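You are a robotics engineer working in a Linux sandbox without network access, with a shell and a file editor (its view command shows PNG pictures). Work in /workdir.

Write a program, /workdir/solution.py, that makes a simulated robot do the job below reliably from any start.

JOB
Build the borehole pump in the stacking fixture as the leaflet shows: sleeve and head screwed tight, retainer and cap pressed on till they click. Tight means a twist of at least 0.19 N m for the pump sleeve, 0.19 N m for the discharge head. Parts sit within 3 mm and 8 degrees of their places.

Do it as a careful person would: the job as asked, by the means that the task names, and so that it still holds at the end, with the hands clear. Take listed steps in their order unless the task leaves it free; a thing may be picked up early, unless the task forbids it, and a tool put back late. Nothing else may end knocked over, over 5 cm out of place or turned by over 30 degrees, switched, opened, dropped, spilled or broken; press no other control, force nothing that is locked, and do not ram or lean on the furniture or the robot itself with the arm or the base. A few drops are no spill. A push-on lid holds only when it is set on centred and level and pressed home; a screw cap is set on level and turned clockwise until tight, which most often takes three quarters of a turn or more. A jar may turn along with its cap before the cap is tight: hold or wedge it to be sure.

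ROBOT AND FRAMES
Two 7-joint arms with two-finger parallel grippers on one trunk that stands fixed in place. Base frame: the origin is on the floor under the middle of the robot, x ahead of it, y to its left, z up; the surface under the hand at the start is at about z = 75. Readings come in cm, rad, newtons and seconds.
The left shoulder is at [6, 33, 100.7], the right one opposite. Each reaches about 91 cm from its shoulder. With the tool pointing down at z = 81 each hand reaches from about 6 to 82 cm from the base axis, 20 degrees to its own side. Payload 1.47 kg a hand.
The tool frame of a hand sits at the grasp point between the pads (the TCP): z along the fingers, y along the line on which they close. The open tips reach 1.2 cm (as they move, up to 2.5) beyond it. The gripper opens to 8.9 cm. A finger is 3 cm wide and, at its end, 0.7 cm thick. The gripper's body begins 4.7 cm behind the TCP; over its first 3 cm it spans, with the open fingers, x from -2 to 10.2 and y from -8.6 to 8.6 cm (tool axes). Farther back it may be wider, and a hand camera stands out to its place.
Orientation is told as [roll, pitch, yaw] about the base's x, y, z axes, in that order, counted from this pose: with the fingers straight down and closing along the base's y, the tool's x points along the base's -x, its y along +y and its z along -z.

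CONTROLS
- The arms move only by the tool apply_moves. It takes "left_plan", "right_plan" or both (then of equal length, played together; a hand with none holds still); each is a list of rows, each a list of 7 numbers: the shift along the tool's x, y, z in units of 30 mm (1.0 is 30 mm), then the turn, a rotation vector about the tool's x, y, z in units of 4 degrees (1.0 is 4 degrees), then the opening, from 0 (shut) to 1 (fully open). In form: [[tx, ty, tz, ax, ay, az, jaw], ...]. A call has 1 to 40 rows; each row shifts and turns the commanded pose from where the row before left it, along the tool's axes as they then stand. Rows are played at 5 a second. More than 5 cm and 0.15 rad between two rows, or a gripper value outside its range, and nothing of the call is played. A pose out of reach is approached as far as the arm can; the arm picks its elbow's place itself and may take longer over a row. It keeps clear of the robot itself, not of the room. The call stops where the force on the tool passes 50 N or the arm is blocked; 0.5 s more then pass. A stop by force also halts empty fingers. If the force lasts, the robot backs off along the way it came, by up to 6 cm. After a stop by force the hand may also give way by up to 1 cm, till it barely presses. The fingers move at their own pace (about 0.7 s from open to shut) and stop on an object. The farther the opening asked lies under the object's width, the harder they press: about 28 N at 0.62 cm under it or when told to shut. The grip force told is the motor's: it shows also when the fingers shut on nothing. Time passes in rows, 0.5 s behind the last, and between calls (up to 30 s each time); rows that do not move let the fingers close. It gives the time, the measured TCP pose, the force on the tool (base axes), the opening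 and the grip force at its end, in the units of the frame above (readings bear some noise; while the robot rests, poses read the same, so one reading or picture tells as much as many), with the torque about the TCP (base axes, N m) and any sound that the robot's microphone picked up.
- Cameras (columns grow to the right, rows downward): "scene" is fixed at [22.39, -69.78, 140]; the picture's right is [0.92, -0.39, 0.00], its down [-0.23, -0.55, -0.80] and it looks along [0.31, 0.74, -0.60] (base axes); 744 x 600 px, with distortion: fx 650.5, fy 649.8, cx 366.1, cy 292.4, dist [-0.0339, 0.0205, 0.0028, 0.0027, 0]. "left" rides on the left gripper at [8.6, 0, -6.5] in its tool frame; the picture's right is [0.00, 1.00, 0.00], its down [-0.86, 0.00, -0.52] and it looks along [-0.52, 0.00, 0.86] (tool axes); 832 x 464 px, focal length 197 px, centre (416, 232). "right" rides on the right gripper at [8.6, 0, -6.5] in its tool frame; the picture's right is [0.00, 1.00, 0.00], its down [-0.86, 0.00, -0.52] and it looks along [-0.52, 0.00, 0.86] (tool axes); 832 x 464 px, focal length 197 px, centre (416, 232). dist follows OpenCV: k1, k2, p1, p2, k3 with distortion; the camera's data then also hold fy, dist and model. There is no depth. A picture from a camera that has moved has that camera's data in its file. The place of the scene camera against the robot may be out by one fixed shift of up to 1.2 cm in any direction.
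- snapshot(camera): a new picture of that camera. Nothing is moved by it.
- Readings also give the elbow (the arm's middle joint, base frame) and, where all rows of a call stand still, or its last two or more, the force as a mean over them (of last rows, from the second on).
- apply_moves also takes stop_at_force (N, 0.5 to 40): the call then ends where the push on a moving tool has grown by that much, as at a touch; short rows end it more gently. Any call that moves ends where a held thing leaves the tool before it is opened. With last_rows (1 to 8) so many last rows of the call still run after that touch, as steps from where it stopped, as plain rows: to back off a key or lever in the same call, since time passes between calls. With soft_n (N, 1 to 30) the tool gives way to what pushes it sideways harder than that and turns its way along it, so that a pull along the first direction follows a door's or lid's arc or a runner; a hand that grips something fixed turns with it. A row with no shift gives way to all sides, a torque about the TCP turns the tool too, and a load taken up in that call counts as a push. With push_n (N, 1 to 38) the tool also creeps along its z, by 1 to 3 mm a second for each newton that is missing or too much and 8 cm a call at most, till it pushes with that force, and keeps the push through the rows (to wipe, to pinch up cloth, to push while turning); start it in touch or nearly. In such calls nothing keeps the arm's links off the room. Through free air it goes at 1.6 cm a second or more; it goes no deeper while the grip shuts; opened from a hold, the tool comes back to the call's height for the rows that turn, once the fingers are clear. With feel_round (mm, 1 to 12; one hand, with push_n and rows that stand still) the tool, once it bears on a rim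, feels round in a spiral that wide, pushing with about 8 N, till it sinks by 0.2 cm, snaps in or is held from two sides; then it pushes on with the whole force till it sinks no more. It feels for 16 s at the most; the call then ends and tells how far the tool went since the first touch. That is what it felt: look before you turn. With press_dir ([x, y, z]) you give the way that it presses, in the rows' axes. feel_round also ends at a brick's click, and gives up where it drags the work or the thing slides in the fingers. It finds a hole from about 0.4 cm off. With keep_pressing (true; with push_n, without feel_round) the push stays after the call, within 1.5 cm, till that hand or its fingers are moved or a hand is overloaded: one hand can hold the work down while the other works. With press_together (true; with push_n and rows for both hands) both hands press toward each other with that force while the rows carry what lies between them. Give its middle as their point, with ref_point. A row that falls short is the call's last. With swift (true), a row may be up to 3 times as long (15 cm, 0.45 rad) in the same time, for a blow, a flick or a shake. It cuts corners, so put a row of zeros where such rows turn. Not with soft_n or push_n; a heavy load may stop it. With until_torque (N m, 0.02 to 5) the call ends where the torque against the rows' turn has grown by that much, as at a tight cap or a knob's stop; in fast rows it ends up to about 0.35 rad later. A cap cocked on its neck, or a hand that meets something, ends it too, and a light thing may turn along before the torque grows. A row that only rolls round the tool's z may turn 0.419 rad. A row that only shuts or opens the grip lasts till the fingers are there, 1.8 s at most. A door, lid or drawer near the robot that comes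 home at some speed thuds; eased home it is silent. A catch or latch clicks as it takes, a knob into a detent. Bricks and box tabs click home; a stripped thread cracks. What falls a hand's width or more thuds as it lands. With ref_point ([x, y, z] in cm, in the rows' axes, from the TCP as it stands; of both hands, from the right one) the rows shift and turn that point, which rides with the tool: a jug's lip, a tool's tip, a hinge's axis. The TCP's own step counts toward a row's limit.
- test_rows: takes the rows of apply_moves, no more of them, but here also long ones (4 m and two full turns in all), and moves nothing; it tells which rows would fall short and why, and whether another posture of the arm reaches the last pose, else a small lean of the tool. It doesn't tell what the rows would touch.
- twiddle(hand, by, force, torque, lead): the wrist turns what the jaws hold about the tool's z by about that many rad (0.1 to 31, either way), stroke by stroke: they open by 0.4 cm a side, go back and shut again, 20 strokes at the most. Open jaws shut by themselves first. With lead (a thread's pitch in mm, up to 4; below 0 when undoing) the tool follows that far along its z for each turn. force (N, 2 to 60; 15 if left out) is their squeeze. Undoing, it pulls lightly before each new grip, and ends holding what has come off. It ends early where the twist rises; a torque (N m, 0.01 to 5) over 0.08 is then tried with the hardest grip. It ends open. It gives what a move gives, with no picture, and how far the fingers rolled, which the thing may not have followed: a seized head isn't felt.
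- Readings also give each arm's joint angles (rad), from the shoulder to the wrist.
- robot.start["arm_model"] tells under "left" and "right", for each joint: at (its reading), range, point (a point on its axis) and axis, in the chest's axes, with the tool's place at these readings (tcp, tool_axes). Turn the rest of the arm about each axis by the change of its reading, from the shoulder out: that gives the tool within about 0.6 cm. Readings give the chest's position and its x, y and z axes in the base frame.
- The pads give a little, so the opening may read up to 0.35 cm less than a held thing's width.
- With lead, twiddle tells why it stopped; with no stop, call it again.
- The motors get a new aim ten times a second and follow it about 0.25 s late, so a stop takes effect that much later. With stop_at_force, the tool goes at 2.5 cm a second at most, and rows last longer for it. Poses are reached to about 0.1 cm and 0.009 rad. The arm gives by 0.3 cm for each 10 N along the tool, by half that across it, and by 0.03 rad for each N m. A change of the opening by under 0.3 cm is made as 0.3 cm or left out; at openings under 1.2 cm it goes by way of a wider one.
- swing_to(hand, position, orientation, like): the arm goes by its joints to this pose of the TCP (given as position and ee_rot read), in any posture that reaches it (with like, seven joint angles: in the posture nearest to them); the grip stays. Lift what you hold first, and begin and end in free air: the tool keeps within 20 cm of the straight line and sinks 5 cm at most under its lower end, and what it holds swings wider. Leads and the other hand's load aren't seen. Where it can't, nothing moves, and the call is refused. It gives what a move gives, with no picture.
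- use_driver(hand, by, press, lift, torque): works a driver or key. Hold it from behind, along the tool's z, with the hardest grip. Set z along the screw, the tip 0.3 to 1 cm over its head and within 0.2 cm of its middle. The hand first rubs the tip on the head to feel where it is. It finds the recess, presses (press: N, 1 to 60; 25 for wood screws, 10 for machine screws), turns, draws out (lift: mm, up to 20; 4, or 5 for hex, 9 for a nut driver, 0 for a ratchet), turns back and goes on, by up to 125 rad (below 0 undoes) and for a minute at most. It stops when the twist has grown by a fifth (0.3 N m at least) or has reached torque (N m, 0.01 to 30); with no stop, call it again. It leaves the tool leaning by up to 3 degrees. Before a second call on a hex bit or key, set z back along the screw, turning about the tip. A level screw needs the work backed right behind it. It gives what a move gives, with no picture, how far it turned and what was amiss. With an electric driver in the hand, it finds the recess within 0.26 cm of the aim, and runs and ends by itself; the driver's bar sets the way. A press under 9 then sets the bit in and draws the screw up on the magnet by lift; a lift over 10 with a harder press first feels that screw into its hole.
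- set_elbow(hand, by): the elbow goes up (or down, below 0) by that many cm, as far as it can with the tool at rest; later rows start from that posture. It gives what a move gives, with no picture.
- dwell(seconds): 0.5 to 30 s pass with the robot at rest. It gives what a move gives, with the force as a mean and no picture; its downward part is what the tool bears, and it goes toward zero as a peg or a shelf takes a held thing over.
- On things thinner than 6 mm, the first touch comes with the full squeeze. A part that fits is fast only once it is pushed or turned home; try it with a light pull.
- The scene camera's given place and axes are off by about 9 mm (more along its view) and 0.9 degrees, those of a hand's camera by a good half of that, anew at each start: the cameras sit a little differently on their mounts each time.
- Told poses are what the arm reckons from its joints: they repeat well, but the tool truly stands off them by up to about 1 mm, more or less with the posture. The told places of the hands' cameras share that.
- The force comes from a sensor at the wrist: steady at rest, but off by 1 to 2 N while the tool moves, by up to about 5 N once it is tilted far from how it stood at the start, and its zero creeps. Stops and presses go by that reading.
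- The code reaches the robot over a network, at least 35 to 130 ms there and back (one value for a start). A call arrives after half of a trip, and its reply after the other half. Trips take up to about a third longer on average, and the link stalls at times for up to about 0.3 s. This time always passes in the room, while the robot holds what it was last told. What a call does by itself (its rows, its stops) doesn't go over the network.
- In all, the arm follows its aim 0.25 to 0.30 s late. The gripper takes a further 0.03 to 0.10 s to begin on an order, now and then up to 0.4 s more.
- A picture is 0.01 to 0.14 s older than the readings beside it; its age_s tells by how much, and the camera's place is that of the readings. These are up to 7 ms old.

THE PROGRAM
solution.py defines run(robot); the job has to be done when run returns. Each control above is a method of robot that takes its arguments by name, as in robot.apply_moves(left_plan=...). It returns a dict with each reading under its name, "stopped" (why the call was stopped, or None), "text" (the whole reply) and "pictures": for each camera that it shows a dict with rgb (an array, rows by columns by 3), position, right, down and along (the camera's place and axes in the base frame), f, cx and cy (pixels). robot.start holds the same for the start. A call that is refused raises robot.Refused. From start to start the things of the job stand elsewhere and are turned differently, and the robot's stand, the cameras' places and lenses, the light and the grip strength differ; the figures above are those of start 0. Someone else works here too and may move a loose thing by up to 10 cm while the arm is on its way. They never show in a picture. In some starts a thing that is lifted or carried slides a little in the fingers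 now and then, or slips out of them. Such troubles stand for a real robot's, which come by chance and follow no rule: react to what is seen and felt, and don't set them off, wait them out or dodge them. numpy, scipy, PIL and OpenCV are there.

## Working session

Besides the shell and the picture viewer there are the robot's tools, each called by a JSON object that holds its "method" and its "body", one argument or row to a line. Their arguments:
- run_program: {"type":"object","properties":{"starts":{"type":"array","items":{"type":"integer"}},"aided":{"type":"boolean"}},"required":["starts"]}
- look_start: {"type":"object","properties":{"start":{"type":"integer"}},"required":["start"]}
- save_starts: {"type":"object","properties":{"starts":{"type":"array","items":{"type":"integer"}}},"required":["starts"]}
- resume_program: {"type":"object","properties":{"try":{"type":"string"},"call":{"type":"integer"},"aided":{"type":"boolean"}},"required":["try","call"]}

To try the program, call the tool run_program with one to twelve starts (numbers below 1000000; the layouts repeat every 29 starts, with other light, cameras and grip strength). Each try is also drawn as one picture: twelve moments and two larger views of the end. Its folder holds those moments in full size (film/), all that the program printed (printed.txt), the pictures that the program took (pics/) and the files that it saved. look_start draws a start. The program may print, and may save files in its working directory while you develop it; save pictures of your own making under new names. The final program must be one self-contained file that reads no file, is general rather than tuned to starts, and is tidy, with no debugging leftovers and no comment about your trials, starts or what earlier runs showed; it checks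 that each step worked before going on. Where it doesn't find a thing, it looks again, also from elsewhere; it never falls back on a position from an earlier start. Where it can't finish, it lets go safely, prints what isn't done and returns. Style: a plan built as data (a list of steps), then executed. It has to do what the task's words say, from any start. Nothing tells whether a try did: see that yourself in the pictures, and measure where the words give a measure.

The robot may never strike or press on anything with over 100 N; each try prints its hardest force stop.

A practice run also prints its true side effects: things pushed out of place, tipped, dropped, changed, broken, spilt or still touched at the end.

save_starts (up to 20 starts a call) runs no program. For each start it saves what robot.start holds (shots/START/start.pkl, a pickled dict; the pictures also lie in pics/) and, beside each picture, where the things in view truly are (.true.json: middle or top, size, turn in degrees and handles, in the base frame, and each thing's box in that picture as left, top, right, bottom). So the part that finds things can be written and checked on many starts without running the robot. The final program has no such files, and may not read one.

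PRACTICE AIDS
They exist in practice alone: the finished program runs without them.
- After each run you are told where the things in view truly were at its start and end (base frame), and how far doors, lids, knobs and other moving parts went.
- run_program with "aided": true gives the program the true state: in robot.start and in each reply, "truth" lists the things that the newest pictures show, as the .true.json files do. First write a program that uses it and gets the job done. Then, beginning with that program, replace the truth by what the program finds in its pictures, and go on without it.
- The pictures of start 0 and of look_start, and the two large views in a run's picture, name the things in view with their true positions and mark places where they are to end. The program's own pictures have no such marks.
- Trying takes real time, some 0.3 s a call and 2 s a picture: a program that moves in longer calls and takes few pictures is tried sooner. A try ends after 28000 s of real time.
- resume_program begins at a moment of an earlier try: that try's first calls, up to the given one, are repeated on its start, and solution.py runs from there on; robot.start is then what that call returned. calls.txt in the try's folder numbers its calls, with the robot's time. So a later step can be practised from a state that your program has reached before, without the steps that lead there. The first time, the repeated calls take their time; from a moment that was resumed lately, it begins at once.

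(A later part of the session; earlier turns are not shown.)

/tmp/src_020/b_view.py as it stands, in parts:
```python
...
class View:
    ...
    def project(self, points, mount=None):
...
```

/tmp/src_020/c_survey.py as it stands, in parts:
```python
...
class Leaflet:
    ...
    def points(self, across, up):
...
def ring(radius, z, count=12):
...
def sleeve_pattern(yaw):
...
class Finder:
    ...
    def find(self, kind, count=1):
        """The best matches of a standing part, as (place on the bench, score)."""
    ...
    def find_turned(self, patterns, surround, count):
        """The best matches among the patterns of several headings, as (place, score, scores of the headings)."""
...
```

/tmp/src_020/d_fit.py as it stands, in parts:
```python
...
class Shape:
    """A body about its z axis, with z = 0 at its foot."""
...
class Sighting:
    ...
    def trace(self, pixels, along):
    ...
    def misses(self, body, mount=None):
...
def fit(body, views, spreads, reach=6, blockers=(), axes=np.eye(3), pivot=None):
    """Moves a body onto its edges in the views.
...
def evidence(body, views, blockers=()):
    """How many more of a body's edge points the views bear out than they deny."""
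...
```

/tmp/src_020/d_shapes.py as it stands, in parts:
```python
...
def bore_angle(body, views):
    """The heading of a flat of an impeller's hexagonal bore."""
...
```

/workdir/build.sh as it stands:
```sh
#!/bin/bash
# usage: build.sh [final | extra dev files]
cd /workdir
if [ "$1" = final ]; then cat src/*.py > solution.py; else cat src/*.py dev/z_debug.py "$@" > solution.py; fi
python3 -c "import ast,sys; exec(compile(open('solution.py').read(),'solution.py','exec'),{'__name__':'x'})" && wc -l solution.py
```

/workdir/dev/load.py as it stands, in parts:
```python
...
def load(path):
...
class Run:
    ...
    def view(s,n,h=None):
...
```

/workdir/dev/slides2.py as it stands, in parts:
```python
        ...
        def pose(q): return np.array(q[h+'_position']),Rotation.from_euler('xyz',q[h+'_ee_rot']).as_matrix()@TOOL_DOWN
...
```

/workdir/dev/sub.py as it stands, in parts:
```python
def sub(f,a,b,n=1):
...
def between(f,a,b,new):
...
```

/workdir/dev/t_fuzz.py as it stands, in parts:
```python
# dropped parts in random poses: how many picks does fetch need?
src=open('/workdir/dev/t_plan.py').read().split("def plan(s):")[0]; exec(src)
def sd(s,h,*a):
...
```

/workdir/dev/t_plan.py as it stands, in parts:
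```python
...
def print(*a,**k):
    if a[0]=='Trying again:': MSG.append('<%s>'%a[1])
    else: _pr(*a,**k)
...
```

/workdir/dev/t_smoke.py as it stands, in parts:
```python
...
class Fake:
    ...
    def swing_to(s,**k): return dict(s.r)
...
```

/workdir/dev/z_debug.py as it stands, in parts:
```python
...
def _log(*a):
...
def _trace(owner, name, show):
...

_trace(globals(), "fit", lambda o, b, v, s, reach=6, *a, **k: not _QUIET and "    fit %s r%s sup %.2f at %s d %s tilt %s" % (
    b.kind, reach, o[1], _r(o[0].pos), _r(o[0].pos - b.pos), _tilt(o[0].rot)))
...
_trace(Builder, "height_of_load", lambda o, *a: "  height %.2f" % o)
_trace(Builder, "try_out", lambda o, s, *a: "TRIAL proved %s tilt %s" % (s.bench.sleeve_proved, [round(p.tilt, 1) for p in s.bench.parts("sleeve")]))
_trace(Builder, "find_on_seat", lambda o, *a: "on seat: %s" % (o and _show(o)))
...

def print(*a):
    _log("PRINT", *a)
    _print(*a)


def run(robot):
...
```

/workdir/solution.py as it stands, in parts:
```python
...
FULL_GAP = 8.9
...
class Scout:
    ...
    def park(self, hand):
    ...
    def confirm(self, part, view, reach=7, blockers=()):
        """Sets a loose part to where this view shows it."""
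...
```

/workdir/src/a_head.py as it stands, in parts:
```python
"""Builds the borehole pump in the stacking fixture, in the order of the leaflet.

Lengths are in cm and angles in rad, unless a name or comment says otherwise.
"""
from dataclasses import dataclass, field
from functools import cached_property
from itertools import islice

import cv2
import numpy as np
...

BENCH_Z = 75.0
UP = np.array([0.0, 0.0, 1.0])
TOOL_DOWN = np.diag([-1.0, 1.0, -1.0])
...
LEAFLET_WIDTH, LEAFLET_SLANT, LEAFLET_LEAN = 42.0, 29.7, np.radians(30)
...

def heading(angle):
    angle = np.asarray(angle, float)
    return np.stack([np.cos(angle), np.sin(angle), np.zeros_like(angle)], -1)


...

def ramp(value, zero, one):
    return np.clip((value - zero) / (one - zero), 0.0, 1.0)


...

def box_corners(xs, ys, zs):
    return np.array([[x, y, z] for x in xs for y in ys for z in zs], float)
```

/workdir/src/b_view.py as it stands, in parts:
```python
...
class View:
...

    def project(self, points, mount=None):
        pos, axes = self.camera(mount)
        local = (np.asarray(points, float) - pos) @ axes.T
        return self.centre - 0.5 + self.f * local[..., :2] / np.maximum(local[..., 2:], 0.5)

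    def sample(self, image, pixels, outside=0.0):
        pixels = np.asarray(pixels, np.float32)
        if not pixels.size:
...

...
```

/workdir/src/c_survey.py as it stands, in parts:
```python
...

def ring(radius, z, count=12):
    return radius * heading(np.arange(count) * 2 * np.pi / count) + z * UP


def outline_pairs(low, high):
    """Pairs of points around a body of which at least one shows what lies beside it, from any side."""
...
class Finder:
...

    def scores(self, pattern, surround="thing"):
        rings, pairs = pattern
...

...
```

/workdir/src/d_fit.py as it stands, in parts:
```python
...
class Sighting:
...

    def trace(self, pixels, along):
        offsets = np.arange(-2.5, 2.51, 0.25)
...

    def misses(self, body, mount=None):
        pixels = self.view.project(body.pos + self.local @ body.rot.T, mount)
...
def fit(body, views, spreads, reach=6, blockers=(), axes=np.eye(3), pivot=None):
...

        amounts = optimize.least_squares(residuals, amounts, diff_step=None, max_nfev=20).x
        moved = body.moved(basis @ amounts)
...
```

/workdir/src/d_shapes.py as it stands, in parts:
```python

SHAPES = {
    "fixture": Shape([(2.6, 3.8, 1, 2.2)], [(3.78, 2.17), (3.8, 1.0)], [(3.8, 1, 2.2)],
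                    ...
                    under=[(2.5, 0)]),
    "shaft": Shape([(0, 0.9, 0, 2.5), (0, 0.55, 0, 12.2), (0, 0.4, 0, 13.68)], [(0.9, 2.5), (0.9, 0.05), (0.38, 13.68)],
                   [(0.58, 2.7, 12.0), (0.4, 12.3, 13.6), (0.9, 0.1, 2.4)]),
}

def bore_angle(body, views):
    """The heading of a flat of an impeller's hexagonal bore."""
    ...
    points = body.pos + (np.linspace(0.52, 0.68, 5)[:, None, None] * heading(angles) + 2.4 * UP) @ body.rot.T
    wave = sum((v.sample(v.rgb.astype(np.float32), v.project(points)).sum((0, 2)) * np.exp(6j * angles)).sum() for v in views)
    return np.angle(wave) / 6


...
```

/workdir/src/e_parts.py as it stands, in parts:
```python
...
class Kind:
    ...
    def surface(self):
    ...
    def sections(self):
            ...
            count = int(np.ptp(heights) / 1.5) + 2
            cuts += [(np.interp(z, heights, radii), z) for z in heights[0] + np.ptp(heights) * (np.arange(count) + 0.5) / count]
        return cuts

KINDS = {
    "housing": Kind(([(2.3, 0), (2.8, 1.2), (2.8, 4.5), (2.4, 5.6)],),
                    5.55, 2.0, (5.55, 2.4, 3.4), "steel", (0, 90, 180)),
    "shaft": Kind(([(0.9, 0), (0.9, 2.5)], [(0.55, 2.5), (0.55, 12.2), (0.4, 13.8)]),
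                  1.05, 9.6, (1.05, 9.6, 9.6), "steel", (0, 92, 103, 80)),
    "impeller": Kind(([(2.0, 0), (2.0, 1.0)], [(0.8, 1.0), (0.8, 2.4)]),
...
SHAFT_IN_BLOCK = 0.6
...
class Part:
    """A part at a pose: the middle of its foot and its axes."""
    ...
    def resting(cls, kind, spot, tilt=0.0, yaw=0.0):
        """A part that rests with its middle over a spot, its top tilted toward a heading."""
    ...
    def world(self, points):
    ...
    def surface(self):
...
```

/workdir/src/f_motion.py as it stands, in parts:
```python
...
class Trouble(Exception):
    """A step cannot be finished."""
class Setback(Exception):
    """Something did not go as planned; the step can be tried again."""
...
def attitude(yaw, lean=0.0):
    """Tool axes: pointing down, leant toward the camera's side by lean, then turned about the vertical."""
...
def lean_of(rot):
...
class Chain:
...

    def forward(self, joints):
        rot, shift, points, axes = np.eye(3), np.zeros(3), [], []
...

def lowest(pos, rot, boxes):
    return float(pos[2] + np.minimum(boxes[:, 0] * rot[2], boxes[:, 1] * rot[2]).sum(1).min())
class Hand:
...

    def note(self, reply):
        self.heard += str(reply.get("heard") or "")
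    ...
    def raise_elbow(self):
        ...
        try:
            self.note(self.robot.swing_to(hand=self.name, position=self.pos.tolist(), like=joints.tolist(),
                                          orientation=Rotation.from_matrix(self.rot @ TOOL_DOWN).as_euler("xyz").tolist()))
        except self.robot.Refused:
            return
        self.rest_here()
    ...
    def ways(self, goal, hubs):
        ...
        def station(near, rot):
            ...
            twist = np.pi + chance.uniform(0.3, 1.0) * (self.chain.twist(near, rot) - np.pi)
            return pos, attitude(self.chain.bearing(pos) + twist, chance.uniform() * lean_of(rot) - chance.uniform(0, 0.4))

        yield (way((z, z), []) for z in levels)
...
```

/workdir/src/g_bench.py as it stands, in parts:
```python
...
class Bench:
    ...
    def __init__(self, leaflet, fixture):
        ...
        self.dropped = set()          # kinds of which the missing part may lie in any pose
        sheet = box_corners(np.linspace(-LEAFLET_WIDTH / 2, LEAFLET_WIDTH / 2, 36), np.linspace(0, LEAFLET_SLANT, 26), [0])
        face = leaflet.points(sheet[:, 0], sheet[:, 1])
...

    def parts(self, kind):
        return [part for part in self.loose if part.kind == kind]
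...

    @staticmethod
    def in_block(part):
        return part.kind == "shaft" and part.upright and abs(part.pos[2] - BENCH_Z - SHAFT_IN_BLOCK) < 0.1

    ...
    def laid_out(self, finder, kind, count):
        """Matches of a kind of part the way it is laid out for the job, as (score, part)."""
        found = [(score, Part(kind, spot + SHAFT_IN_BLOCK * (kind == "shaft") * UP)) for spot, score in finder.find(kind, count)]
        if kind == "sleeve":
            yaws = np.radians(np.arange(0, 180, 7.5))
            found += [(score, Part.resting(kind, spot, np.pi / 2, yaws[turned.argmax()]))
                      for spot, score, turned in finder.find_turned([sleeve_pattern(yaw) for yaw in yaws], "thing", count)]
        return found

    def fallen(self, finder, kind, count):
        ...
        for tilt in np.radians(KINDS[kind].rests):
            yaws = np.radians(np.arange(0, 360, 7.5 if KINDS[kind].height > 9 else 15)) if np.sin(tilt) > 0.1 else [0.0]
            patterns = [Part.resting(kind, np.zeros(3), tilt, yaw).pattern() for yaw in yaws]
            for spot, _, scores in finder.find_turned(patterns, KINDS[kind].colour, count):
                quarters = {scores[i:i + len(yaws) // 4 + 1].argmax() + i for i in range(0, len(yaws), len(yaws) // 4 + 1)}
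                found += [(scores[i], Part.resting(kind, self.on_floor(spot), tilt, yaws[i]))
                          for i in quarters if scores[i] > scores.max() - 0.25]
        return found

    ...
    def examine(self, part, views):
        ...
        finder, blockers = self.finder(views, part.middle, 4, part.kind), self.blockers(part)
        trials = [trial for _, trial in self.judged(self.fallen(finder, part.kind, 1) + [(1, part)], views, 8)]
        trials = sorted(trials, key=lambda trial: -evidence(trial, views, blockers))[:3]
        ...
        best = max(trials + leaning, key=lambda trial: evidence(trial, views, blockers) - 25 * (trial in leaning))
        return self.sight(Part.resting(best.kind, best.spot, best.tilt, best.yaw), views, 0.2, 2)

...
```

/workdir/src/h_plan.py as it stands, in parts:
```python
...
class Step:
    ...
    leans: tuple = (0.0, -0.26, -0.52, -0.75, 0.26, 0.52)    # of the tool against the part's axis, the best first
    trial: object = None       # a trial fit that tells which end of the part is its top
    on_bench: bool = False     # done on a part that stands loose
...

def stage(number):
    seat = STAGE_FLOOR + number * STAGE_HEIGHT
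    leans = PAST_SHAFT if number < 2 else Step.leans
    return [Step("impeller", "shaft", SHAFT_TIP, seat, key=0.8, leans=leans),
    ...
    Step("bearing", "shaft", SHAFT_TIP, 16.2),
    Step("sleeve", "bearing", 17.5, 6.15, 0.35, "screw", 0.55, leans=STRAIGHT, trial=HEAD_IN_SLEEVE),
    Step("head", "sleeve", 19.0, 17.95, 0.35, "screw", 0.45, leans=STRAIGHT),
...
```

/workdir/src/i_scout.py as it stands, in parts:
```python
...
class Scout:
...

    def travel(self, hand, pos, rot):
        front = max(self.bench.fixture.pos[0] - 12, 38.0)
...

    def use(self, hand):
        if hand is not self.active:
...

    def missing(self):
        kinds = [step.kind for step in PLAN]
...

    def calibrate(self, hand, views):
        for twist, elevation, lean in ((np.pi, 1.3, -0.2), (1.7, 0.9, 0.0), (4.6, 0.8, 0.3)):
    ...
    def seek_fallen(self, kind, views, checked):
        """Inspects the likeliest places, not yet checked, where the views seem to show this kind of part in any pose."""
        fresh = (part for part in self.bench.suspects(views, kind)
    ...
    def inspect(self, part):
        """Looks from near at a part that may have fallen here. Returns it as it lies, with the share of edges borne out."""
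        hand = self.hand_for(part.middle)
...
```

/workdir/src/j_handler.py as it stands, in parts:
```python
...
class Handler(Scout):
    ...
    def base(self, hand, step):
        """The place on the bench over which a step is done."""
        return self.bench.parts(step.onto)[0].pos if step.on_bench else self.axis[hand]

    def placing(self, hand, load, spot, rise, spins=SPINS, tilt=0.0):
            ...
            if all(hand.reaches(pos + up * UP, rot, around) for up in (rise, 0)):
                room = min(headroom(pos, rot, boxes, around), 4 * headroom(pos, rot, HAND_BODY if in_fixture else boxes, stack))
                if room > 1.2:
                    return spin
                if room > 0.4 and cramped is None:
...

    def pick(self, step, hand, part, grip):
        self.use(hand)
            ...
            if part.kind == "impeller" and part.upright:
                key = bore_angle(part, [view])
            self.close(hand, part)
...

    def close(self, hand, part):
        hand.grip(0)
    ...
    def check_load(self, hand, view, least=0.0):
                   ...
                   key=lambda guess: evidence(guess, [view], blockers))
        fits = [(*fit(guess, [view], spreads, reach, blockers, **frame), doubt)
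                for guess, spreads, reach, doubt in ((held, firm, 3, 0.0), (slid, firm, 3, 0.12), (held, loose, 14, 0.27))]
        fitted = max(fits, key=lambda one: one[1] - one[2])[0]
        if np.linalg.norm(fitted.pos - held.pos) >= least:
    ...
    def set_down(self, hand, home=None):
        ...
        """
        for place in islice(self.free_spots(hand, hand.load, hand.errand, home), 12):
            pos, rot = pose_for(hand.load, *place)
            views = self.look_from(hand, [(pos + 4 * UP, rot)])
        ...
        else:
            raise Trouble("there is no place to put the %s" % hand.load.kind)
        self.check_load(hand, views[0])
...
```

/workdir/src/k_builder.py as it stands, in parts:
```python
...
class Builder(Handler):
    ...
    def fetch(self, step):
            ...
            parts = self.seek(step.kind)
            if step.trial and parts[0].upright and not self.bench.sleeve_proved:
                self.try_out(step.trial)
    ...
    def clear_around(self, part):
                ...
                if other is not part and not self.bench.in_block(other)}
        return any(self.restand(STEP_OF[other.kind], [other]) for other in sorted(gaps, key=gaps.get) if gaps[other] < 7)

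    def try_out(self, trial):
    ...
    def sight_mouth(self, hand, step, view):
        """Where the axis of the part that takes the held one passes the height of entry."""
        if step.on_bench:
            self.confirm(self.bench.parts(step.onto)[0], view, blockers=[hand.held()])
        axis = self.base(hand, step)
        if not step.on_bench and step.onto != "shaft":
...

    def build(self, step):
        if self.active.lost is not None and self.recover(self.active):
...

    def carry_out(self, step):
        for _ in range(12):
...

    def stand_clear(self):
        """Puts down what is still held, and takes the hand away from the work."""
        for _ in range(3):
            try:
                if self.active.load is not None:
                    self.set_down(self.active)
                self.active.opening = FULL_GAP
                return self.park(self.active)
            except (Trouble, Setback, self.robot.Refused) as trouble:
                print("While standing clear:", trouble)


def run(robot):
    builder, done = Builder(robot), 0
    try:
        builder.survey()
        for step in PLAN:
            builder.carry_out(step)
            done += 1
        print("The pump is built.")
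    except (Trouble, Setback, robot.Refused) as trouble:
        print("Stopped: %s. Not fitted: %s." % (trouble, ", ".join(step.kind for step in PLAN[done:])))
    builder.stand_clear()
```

```bash
cd /workdir && cp -r src /tmp/src_before_tidy && git --version >/dev/null 2>&1; mv src/h_plan.py src/a_plan.py && python3 - <<'EOF'
exec(open('dev/sub.py').read())
import re
# ---- header
between('src/a_head.py','"""Builds','from dataclasses','''"""Builds the borehole pump in the stacking fixture, in the order of the leaflet.

PLAN lists the steps and run() carries them out. The hand cameras find the fixture and the parts; each part is then
taken up, lined up by sight, lowered by feel and finished as its step says: let go, screwed tight or clicked home.
A step that has not worked is tried again, and a part that was moved or has fallen is looked for anew.

Lengths are in cm and angles in rad, unless a name or comment says otherwise.
"""
''')
s=open('src/a_head.py').read()
i=s.index('BENCH_Z = 75.0')
open('src/a_head.py','w').write(s[:i].rstrip()+'\n')
open('src/a_units.py','w').write('\n\n# ---------------------------------------------------------------- geometry\n\n'+s[i:].rstrip()+'\n')
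sub('src/c_survey.py','''def ring(radius, z, count=12):
    return radius * heading(np.arange(count) * 2 * np.pi / count) + z * UP


''','')
sub('src/a_units.py','''def box_corners(''','''def ring(radius, z, count=12):
    return radius * heading(np.arange(count) * 2 * np.pi / count) + z * UP


def box_corners(''')
sub('src/a_units.py','''def heading(angle):
''','''def heading(angle):
    """The level unit vector at an angle from the x axis."""
''')
sub('src/a_units.py','''def ramp(value, zero, one):
''','''def ramp(value, zero, one):
    """Goes evenly from 0 to 1 as the value goes from zero to one, and no farther."""
''')
# ---- plan
sub('src/a_plan.py','''    trial: object = None       # a trial fit that tells which end of the part is its top''','''    gauge: object = None       # a dry fit that tells which end of the part is its top''')
sub('src/a_plan.py','trial=HEAD_IN_SLEEVE','gauge=HEAD_IN_SLEEVE')
sub('src/a_plan.py','''def stage(number):
''','''def stage(number):
    """An impeller on the shaft's hexagon, and a diffuser over it."""
''')
# ---- names
for f in ('src/d_fit.py','src/d_shapes.py'):
    s=open(f).read(); open(f,'w').write(re.sub(r'\btrial\b','guess',s))
between('src/g_bench.py','''        trials = [trial for''','''        return self.sight(Part.resting(best''','''        flat = [guess for _, guess in self.judged(self.fallen(finder, part.kind, 1) + [(1, part)], views, 8)]
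        flat = sorted(flat, key=lambda guess: -evidence(guess, views, blockers))[:3]
        leaning = [fit(guess, views, (0.3, 0.3, 0.4, 0.2, 0.2, 0.2), 6, blockers, pivot=guess.middle)[0]
                   for guess in flat]
        best = max(flat + leaning, key=lambda guess: evidence(guess, views, blockers) - 25 * (guess in leaning))
''')
s=open('src/k_builder.py').read()
s=s.replace('step.trial','step.gauge').replace('try_out','prove_sleeve'); s=re.sub(r'\btrial\b','gauge',s)
open('src/k_builder.py','w').write(s)
sub('dev/z_debug.py','"try_out"','"prove_sleeve"')
# ---- long lines
sub('src/d_shapes.py','''    wave = sum((v.sample(v.rgb.astype(np.float32), v.project(points)).sum((0, 2)) * np.exp(6j * angles)).sum() for v in views)
    return np.angle(wave) / 6
''','''    brightness = view.sample(view.rgb.astype(np.float32), view.project(points)).sum((0, 2))
    return np.angle((brightness * np.exp(6j * angles)).sum()) / 6
''')
sub('src/d_shapes.py','def bore_angle(body, views):','def bore_angle(body, view):')
sub('src/j_handler.py','bore_angle(part, [view])','bore_angle(part, view)')
sub('src/d_shapes.py','''    "shaft": Shape([(0, 0.9, 0, 2.5), (0, 0.55, 0, 12.2), (0, 0.4, 0, 13.68)], [(0.9, 2.5), (0.9, 0.05), (0.38, 13.68)],
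                   [(0.58''','''    "shaft": Shape([(0, 0.9, 0, 2.5), (0, 0.55, 0, 12.2), (0, 0.4, 0, 13.68)],
                   [(0.9, 2.5), (0.9, 0.05), (0.38, 13.68)], [(0.58''')
sub('src/e_parts.py','''            cuts += [(np.interp(z, heights, radii), z) for z in heights[0] + np.ptp(heights) * (np.arange(count) + 0.5) / count]
''','''            levels = heights[0] + np.ptp(heights) * (np.arange(count) + 0.5) / count
            cuts += [(np.interp(z, heights, radii), z) for z in levels]
''')
sub('src/f_motion.py','''        try:
            self.note(self.robot.swing_to(hand=self.name, position=self.pos.tolist(), like=joints.tolist(),
                                          orientation=Rotation.from_matrix(self.rot @ TOOL_DOWN).as_euler("xyz").tolist()))
''','''        angles = Rotation.from_matrix(self.rot @ TOOL_DOWN).as_euler("xyz")
        try:
            self.note(self.robot.swing_to(hand=self.name, position=self.pos.tolist(), orientation=angles.tolist(),
                                          like=joints.tolist()))
''')
sub('src/f_motion.py','''            return pos, attitude(self.chain.bearing(pos) + twist, chance.uniform() * lean_of(rot) - chance.uniform(0, 0.4))
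''','''            lean = chance.uniform() * lean_of(rot) - chance.uniform(0, 0.4)
            return pos, attitude(self.chain.bearing(pos) + twist, lean)
''')
between('src/g_bench.py','''        sheet = box_corners(''','''    def parts(self''','''        self.fixed = self.furniture()

    def furniture(self):
        """Points on what stands fixed: the leaflet and its prop, the fixture, and the shelf behind with its post."""
        leaflet, fixture, half = self.leaflet, self.fixture, LEAFLET_WIDTH / 2
        sheet = box_corners(np.linspace(-half, half, 36), np.linspace(0, LEAFLET_SLANT, 26), [0])
        face = leaflet.points(sheet[:, 0], sheet[:, 1])
        prop = face + np.outer(19 * (1 - sheet[:, 1] / LEAFLET_SLANT), heading(leaflet.yaw))
        plate = fixture.world(box_corners(np.linspace(-5.5, 5.5, 12), np.linspace(-6.5, 6.5, 14), [1.0]))
        bolts = fixture.world(box_corners((-4.5, 4.5), (-5.5, 5.5), [1.5]))
        shelf = fixture.pos + box_corners(np.linspace(27, 45, 7), np.linspace(-70, 70, 48), [58])
        post = fixture.pos + box_corners(np.linspace(31.5, 37, 3), np.linspace(13, 19.5, 4), np.arange(1, 58, 2.0))
        return np.vstack([face, prop[::2], plate, bolts, fixture.surface(), shelf, post])

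''')
sub('src/g_bench.py','''        found = [(score, Part(kind, spot + SHAFT_IN_BLOCK * (kind == "shaft") * UP)) for spot, score in finder.find(kind, count)]
        if kind == "sleeve":
            yaws = np.radians(np.arange(0, 180, 7.5))
            found += [(score, Part.resting(kind, spot, np.pi / 2, yaws[turned.argmax()]))
                      for spot, score, turned in finder.find_turned([sleeve_pattern(yaw) for yaw in yaws], "thing", count)]
''','''        raised = SHAFT_IN_BLOCK * (kind == "shaft") * UP
        found = [(score, Part(kind, spot + raised)) for spot, score in finder.find(kind, count)]
        if kind == "sleeve":
            yaws = np.radians(np.arange(0, 180, 7.5))
            patterns = [sleeve_pattern(yaw) for yaw in yaws]
            found += [(score, Part.resting(kind, spot, np.pi / 2, yaws[turned.argmax()]))
                      for spot, score, turned in finder.find_turned(patterns, "thing", count)]
''')
sub('src/g_bench.py','''            yaws = np.radians(np.arange(0, 360, 7.5 if KINDS[kind].height > 9 else 15)) if np.sin(tilt) > 0.1 else [0.0]
''','''            pitch = 7.5 if KINDS[kind].height > 9 else 15
            yaws = np.radians(np.arange(0, 360, pitch)) if np.sin(tilt) > 0.1 else [0.0]
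''')
sub('src/g_bench.py','''            for spot, _, scores in finder.find_turned(patterns, KINDS[kind].colour, count):
                quarters = {scores[i:i + len(yaws) // 4 + 1].argmax() + i for i in range(0, len(yaws), len(yaws) // 4 + 1)}
                found += [(scores[i], Part.resting(kind, self.on_floor(spot), tilt, yaws[i]))
                          for i in quarters if scores[i] > scores.max() - 0.25]
''','''            quarter = len(yaws) // 4 + 1
            for spot, _, scores in finder.find_turned(patterns, KINDS[kind].colour, count):
                bests = {scores[i:i + quarter].argmax() + i for i in range(0, len(yaws), quarter)}
                found += [(scores[i], Part.resting(kind, self.on_floor(spot), tilt, yaws[i]))
                          for i in bests if scores[i] > scores.max() - 0.25]
''')
sub('src/i_scout.py','''"""Inspects the likeliest places, not yet checked, where the views seem to show this kind of part in any pose."""''','''"""Inspects the likeliest places, not yet checked, where the views seem to show this kind of part."""''')
sub('src/i_scout.py','''"""Looks from near at a part that may have fallen here. Returns it as it lies, with the share of edges borne out."""''','''"""Looks from near at a part that may have fallen. Returns it as it lies, with the share of edges borne out."""''')
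sub('src/j_handler.py','''                room = min(headroom(pos, rot, boxes, around), 4 * headroom(pos, rot, HAND_BODY if in_fixture else boxes, stack))
''','''                room = min(headroom(pos, rot, boxes, around),
                           4 * headroom(pos, rot, HAND_BODY if in_fixture else boxes, stack))
''')
sub('src/j_handler.py','''        fits = [(*fit(guess, [view], spreads, reach, blockers, **frame), doubt)
                for guess, spreads, reach, doubt in ((held, firm, 3, 0.0), (slid, firm, 3, 0.12), (held, loose, 14, 0.27))]
''','''        cases = (held, firm, 3, 0.0), (slid, firm, 3, 0.12), (held, loose, 14, 0.27)
        fits = [(*fit(guess, [view], spreads, reach, blockers, **frame), doubt)
                for guess, spreads, reach, doubt in cases]
''')
sub('src/k_builder.py','''        return any(self.restand(STEP_OF[other.kind], [other]) for other in sorted(gaps, key=gaps.get) if gaps[other] < 7)
''','''        near = [other for other in sorted(gaps, key=gaps.get) if gaps[other] < 7]
        return any(self.restand(STEP_OF[other.kind], [other]) for other in near)
''')
sub('src/d_fit.py',', diff_step=None','')
# ---- docstrings
def doc(f,head,text,ind=8):
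    sub(f,head+'\n',head+'\n'+' '*ind+'"""'+text+'"""\n')
doc('src/c_survey.py','    def scores(self, pattern, surround="thing"):','How well a pattern matches at each place: its colours shown, less what shows beside it.')
doc('src/d_fit.py','    def trace(self, pixels, along):','Finds the strongest edge of the picture across each edge point of the model.')
doc('src/d_fit.py','    def misses(self, body, mount=None):','How many pixels the edges of this body lie off those of the picture.')
doc('src/f_motion.py','    def forward(self, joints):',"The tool's pose, and a point on and the direction of each joint's axis.")
doc('src/f_motion.py','def lowest(pos, rot, boxes):','The height of the lowest corner of boxes that ride with the tool.',4)
doc('src/f_motion.py','    def note(self, reply):',"Takes this hand's readings from a reply of the robot.")
doc('src/i_scout.py','    def travel(self, hand, pos, rot):','Takes the hand to a pose by a free way.')
doc('src/i_scout.py','    def use(self, hand):','Makes this the working hand; the other one is first parked.')
doc('src/i_scout.py','    def missing(self):','The kinds of the parts that are neither built in, nor held, nor known on the bench.')
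doc('src/i_scout.py','    def calibrate(self, hand, views):',"Refines the camera's mount and the fixture's place with views from near.")
doc('src/j_handler.py','    def pick(self, step, hand, part, grip):','Takes up a part, looking at it again from above and from between the fingers.')
doc('src/j_handler.py','    def close(self, hand, part):','Shuts the fingers, on the shaft onto two flats, and checks their gap.')
doc('src/k_builder.py','    def build(self, step):','One attempt at a step, after clearing up what the attempt before has left.')
doc('src/k_builder.py','    def carry_out(self, step):','Makes attempts at a step till it has worked.')
sub('src/b_view.py','''    def project(self, points, mount=None):
''','''    def project(self, points, mount=None):
        """The pixels at which points of the base frame show."""
''')
sub('src/b_view.py','''    def sample(self, image, pixels, outside=0.0):
''','''    @staticmethod
    def sample(image, pixels, outside=0.0):
''')
sub('src/d_shapes.py','SHAPES = {','SHAPES = {')
EOF
./build.sh final; awk 'length>120 {print FILENAME":"FNR": "length}' src/*.py; ls src; sed -n 1,135p solution.py; grep -n "self.force\|\.force" src/*.py
```

```text
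2099 solution.py
a_head.py
a_plan.py
a_units.py
b_view.py
c_survey.py
d_fit.py
d_shapes.py
e_parts.py
f_motion.py
g_bench.py
i_scout.py
j_handler.py
k_builder.py
"""Builds the borehole pump in the stacking fixture, in the order of the leaflet.

PLAN lists the steps and run() carries them out. The hand cameras find the fixture and the parts; each part is then
taken up, lined up by sight, lowered by feel and finished as its step says: let go, screwed tight or clicked home.
A step that has not worked is tried again, and a part that was moved or has fallen is looked for anew.

Lengths are in cm and angles in rad, unless a name or comment says otherwise.
"""
from dataclasses import dataclass, field
from functools import cached_property
from itertools import islice

import cv2
import numpy as np
from scipy import ndimage, optimize
from scipy.spatial.distance import cdist
from scipy.spatial.transform import Rotation


# ---------------------------------------------------------------- the plan

@dataclass(frozen=True)
class Step:
    """One step of the leaflet. Heights are those of the part's foot over the bench."""
    kind: str
    onto: str                  # the part that it is lined up with
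    entry: float               # where it first meets that part
    seat: float                # where it comes to rest
    slack: float = 0.3         # how far from its seat it may seem to stand
    finish: str = "release"    # or "screw" or "click"
    sinks: float = 0.0         # how much farther that takes it
    key: float = 0.0           # for a hexagon: its misfit for each rad that it is turned amiss
    leans: tuple = (0.0, -0.26, -0.52, -0.75, 0.26, 0.52)    # of the tool against the part's axis, the best first
    gauge: object = None       # a dry fit that tells which end of the part is its top
    on_bench: bool = False     # done on a part that stands loose


STAGE_FLOOR, STAGE_HEIGHT, SHAFT_TIP = 6.6, 2.4, 17.8
PAST_SHAFT = (-0.6, -0.68, 0.6, -0.78)    # leans that let the bare shaft pass beside the gripper
STRAIGHT = (0.0,)
THREAD = 18.7                             # how far a threaded part turns till it is tight

# On the thread in the sleeve's top the head rests a little over this seat; in the other end it sinks under it.
HEAD_IN_SLEEVE = Step("head", "sleeve", 13.4, 12.12, 0.65, leans=STRAIGHT, on_bench=True)


def stage(number):
    """An impeller on the shaft's hexagon, and a diffuser over it."""
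    seat = STAGE_FLOOR + number * STAGE_HEIGHT
    leans = PAST_SHAFT if number < 2 else Step.leans
    return [Step("impeller", "shaft", SHAFT_TIP, seat, key=0.8, leans=leans),
            Step("diffuser", "shaft", SHAFT_TIP, seat, leans=leans)]


PLAN = [
    Step("housing", "fixture", 2.2, 1.0, 0.45, key=2.0),
    Step("shaft", "housing", 6.6, 4.0, 0.9),
    *stage(0), *stage(1), *stage(2), *stage(3),
    Step("bearing", "shaft", SHAFT_TIP, 16.2),
    Step("sleeve", "bearing", 17.5, 6.15, 0.35, "screw", 0.55, leans=STRAIGHT, gauge=HEAD_IN_SLEEVE),
    Step("head", "sleeve", 19.0, 17.95, 0.35, "screw", 0.45, leans=STRAIGHT),
    Step("poppet", "head", 22.5, 19.6, 1.0),
    Step("retainer", "head", 22.9, 21.97, 0.25, "click", 0.1, leans=STRAIGHT),
    Step("cap", "retainer", 23.65, 22.9, 0.22, "click", 0.2, leans=STRAIGHT),
]
STEP_OF = {step.kind: step for step in PLAN}    # the last step for each kind of part


# ---------------------------------------------------------------- geometry

BENCH_Z = 75.0
UP = np.array([0.0, 0.0, 1.0])
TOOL_DOWN = np.diag([-1.0, 1.0, -1.0])
FULL_GAP = 8.9
LEAFLET_WIDTH, LEAFLET_SLANT, LEAFLET_LEAN = 42.0, 29.7, np.radians(30)


def turn(rotvec):
    return cv2.Rodrigues(np.asarray(rotvec, float))[0]


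def rotvec_of(matrix):
    return Rotation.from_matrix(matrix).as_rotvec()


def heading(angle):
    """The level unit vector at an angle from the x axis."""
    angle = np.asarray(angle, float)
    return np.stack([np.cos(angle), np.sin(angle), np.zeros_like(angle)], -1)


def wrap(angle, period=2 * np.pi):
    return (angle + period / 2) % period - period / 2


def ramp(value, zero, one):
    """Goes evenly from 0 to 1 as the value goes from zero to one, and no farther."""
    return np.clip((value - zero) / (one - zero), 0.0, 1.0)


def tip_reach(gap):
    """How far the fingertips reach beyond the TCP at this opening."""
    return float(np.interp(gap, [0, 2.0, 3.5, 5.3, 7.0, FULL_GAP], [2.48, 2.5, 2.42, 2.18, 1.82, 1.2]))


def ring(radius, z, count=12):
    return radius * heading(np.arange(count) * 2 * np.pi / count) + z * UP


def box_corners(xs, ys, zs):
    return np.array([[x, y, z] for x in xs for y in ys for z in zs], float)

# ---------------------------------------------------------------- pictures

class View:
    """One picture of a hand camera, with the tool pose it was taken from."""

    def __init__(self, picture, tool_pos, tool_rot, gap, mount):
        self.rgb = picture["rgb"]
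        self.told_pos = np.array(picture["position"], float)
        self.told_axes = np.array([picture[k] for k in ("right", "down", "along")], float)
        self.f, self.centre = picture["f"], np.array([picture["cx"], picture["cy"]])
        self.tool_pos, self.tool_rot, self.gap = tool_pos, tool_rot, gap
        self.mount = mount
        self.screens = []    # convex bodies that stood in the way when it was taken
        self._masks = {}

    def camera(self, mount=None):
        """Place and axes of the camera, with the error of its mount (shift, rotation vector) taken out."""
        mount = self.mount if mount is None else mount
        return self.told_pos + mount[:3] @ self.told_axes, turn(mount[3:6]) @ self.told_axes

    def project(self, points, mount=None):
        """The pixels at which points of the base frame show."""
        pos, axes = self.camera(mount)
src/f_motion.py:139:        self.force = np.array(reply.get(self.name + "_mean force") or reply[self.name + "_force"], float)
```

```bash
cd /workdir && python3 - <<'EOF'
exec(open('dev/sub.py').read())
import re,glob
sub('src/f_motion.py','''        self.force = np.array(reply.get(self.name + "_mean force") or reply[self.name + "_force"], float)
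''','')
sub('dev/z_debug.py','''_trace(globals(), "fit",''','''_note = Hand.note


def _noted(self, reply):
    self.force = np.array(reply.get(self.name + "_mean force") or reply[self.name + "_force"], float)
    return _note(self, reply)


Hand.note = _noted
_trace(globals(), "fit",''')
sub('src/j_handler.py','''        return self.bench.parts(step.onto)[0].pos if step.on_bench else self.axis[hand]
''','''        if not step.on_bench:
            return self.axis[hand]
        if not self.bench.parts(step.onto):
            raise Setback("the %s has been moved" % step.onto)
        return self.bench.parts(step.onto)[0].pos
''')
sub('src/j_handler.py','''        for place in islice(self.free_spots(hand, hand.load, hand.errand, home), 12):
''','''        step = STEP_OF[hand.load.kind] if hand.errand.on_bench else hand.errand
        for place in islice(self.free_spots(hand, hand.load, step, home), 12):
''')
between('src/k_builder.py','''    def carry_out(self, step):''','''    def stand_clear(''','''    def persist(self, attempts, action, *arguments):
        """Makes attempts at an action till it has worked. Returns whether it has."""
        for _ in range(attempts):
            try:
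                action(*arguments)
                return True
            except (Setback, self.robot.Refused) as setback:
                print("Setback: %s." % setback)
        return False

    def carry_out(self, step):
        if not self.persist(12, self.build, step):
            raise Trouble("the %s could not be fitted" % step.kind)
        self.bench.built.append(Part(step.kind, self.bench.fixture.pos + (step.seat - step.sinks) * UP))

''')
between('src/k_builder.py','''    def stand_clear(''',None,'''    def stand_clear(self):
        """Puts down what is still held, and takes the hand away from the work."""
        if self.active.load is not None:
            self.set_down(self.active)
        self.active.opening = FULL_GAP
        self.park(self.active)


def run(robot):
    builder, done = Builder(robot), 0
    try:
        if not builder.persist(3, builder.survey):
            raise Trouble("the bench could not be looked over")
        for step in PLAN:
            builder.carry_out(step)
            done += 1
        print("The pump is built.")
    except Exception as trouble:
        print("Stopped: %s. Not fitted: %s." % (trouble, ", ".join(step.kind for step in PLAN[done:])))
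    if not builder.persist(4, builder.stand_clear):
        print("The %s hand could not be taken away from the work." % builder.active.name)
''')
sub('src/j_handler.py','''raise Trouble("there is no place to put''','''raise Setback("there is no place to put''')
sub('src/k_builder.py','''        if step.on_bench:
            self.confirm(self.bench.parts(step.onto)[0], view, blockers=[hand.held()])
''','''        if step.on_bench:
            self.confirm(self.bench.parts(step.onto)[0], view, blockers=[hand.held()])
''')
for f in sorted(glob.glob('src/*.py'))[1:]:
    s=open(f).read().strip('\n'); open(f,'w').write('\n\n'+s+'\n')
sub('dev/t_plan.py',"if a[0]=='Trying again:': MSG.append('<%s>'%a[1])","if str(a[0]).startswith('Setback'): MSG.append('<%s>'%a[0])")
sub('dev/z_debug.py','''def print(*a):
    _log("PRINT", *a)
''','''def print(*a):
    _log("PRINT", *a)
    if a[0].startswith("Stopped"):
        _log(_traceback.format_exc())
''')
EOF
./build.sh final; awk 'length>120 {print FILENAME":"FNR": "length}' solution.py; grep -n "raise Trouble" src/*.py | cut -c1-140; (python3 dev/t_plan.py 0 3 7 12 > /tmp/p1.txt 2>&1 &); python3 dev/t_plan.py 19 21 25 2>&1; sleep 10; cat /tmp/p1.txt
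```

```text
2106 solution.py
src/i_scout.py:133:            raise Trouble("the fixture is not to be seen")
src/i_scout.py:175:                raise Trouble("the %s is not to be seen" % kind)
src/k_builder.py:55:        raise Trouble("the %s cannot be taken hold of" % step.kind)
src/k_builder.py:91:                raise Trouble("the %s is no longer in its place" % step.onto)
src/k_builder.py:276:            raise Trouble("the %s could not be fitted" % step.kind)
src/k_builder.py:291:            raise Trouble("the bench could not be looked over")
19 houL shaL impL-34 difL-34 impL-34 difR-34 impL difR impL difR beaL sleR45 v-1,-26 heaR v-9,-39 sleR123 v0,-20 sleR45 v0,-26 sleR heaR popR retR capR  1824 28s
21 sleR45 v-5,-14 houR shaL impL-34 difL-34 impL-34 difR-34 impL difR impR difR beaL-15 heaR v16,-31 sleR123 v-7,-18 sleL45 v-7,18 sleL heaR popR retR capL  1931 24s
25 houR shaL impL-34 difL-34 impL-34 difL-34 impL-15 difR impR-30 difR-30 beaL sleR45 v-17,-8 heaR v0,-15 sleR123 v-17,-8 sleL45 v-13,18 sleR heaR popR retR capR  1912 26s
0 houL shaL impL-34 difL-34 impL-34 difR-34 impL difR-15 impR difR beaL sleR-74 v-13,-16 heaR v-11,-30 sleR123 v-12,-16 sleL45 v-12,18 sleL heaR popR retR capR  1884 53s
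```

```bash
cd /workdir && sleep 60; cat /tmp/p1.txt | cut -c1-200; ./build.sh
```

```text
0 houL shaL impL-34 difL-34 impL-34 difR-34 impL difR-15 impR difR beaL sleR-74 v-13,-16 heaR v-11,-30 sleR123 v-12,-16 sleL45 v-12,18 sleL heaR popR retR capR  1884 53s
3 houR shaL impL-34 difL-34 impL-34 difR-34 impR difR impL difR beaL sleR45 v-5,-18 heaR v15,-33 sleR123 v-5,-18 sleL-74 v-15,11 sleL heaR popR-15 retL capR-30 v-5,-18 capR  2032 37s
7 sleR-90 v-1,-28 houR shaL impL-34 difR-34 impL-34 difR-34 impL difR impL difL beaL-15 heaR v4,-17 sleR123 v-9,-18 sleL-74 v-7,18 sleL heaR popR-15 retR capL  2018 13s
12 sleR45 v-6,-16 houL shaL impL-34 difR-34 impL-34 difL-34 impL difR impL difR beaL heaR v18,-36 sleR123 v-7,-18 sleL45 v-4,18 sleL heaR popR retR capR  1920 13s
2249 solution.py
```

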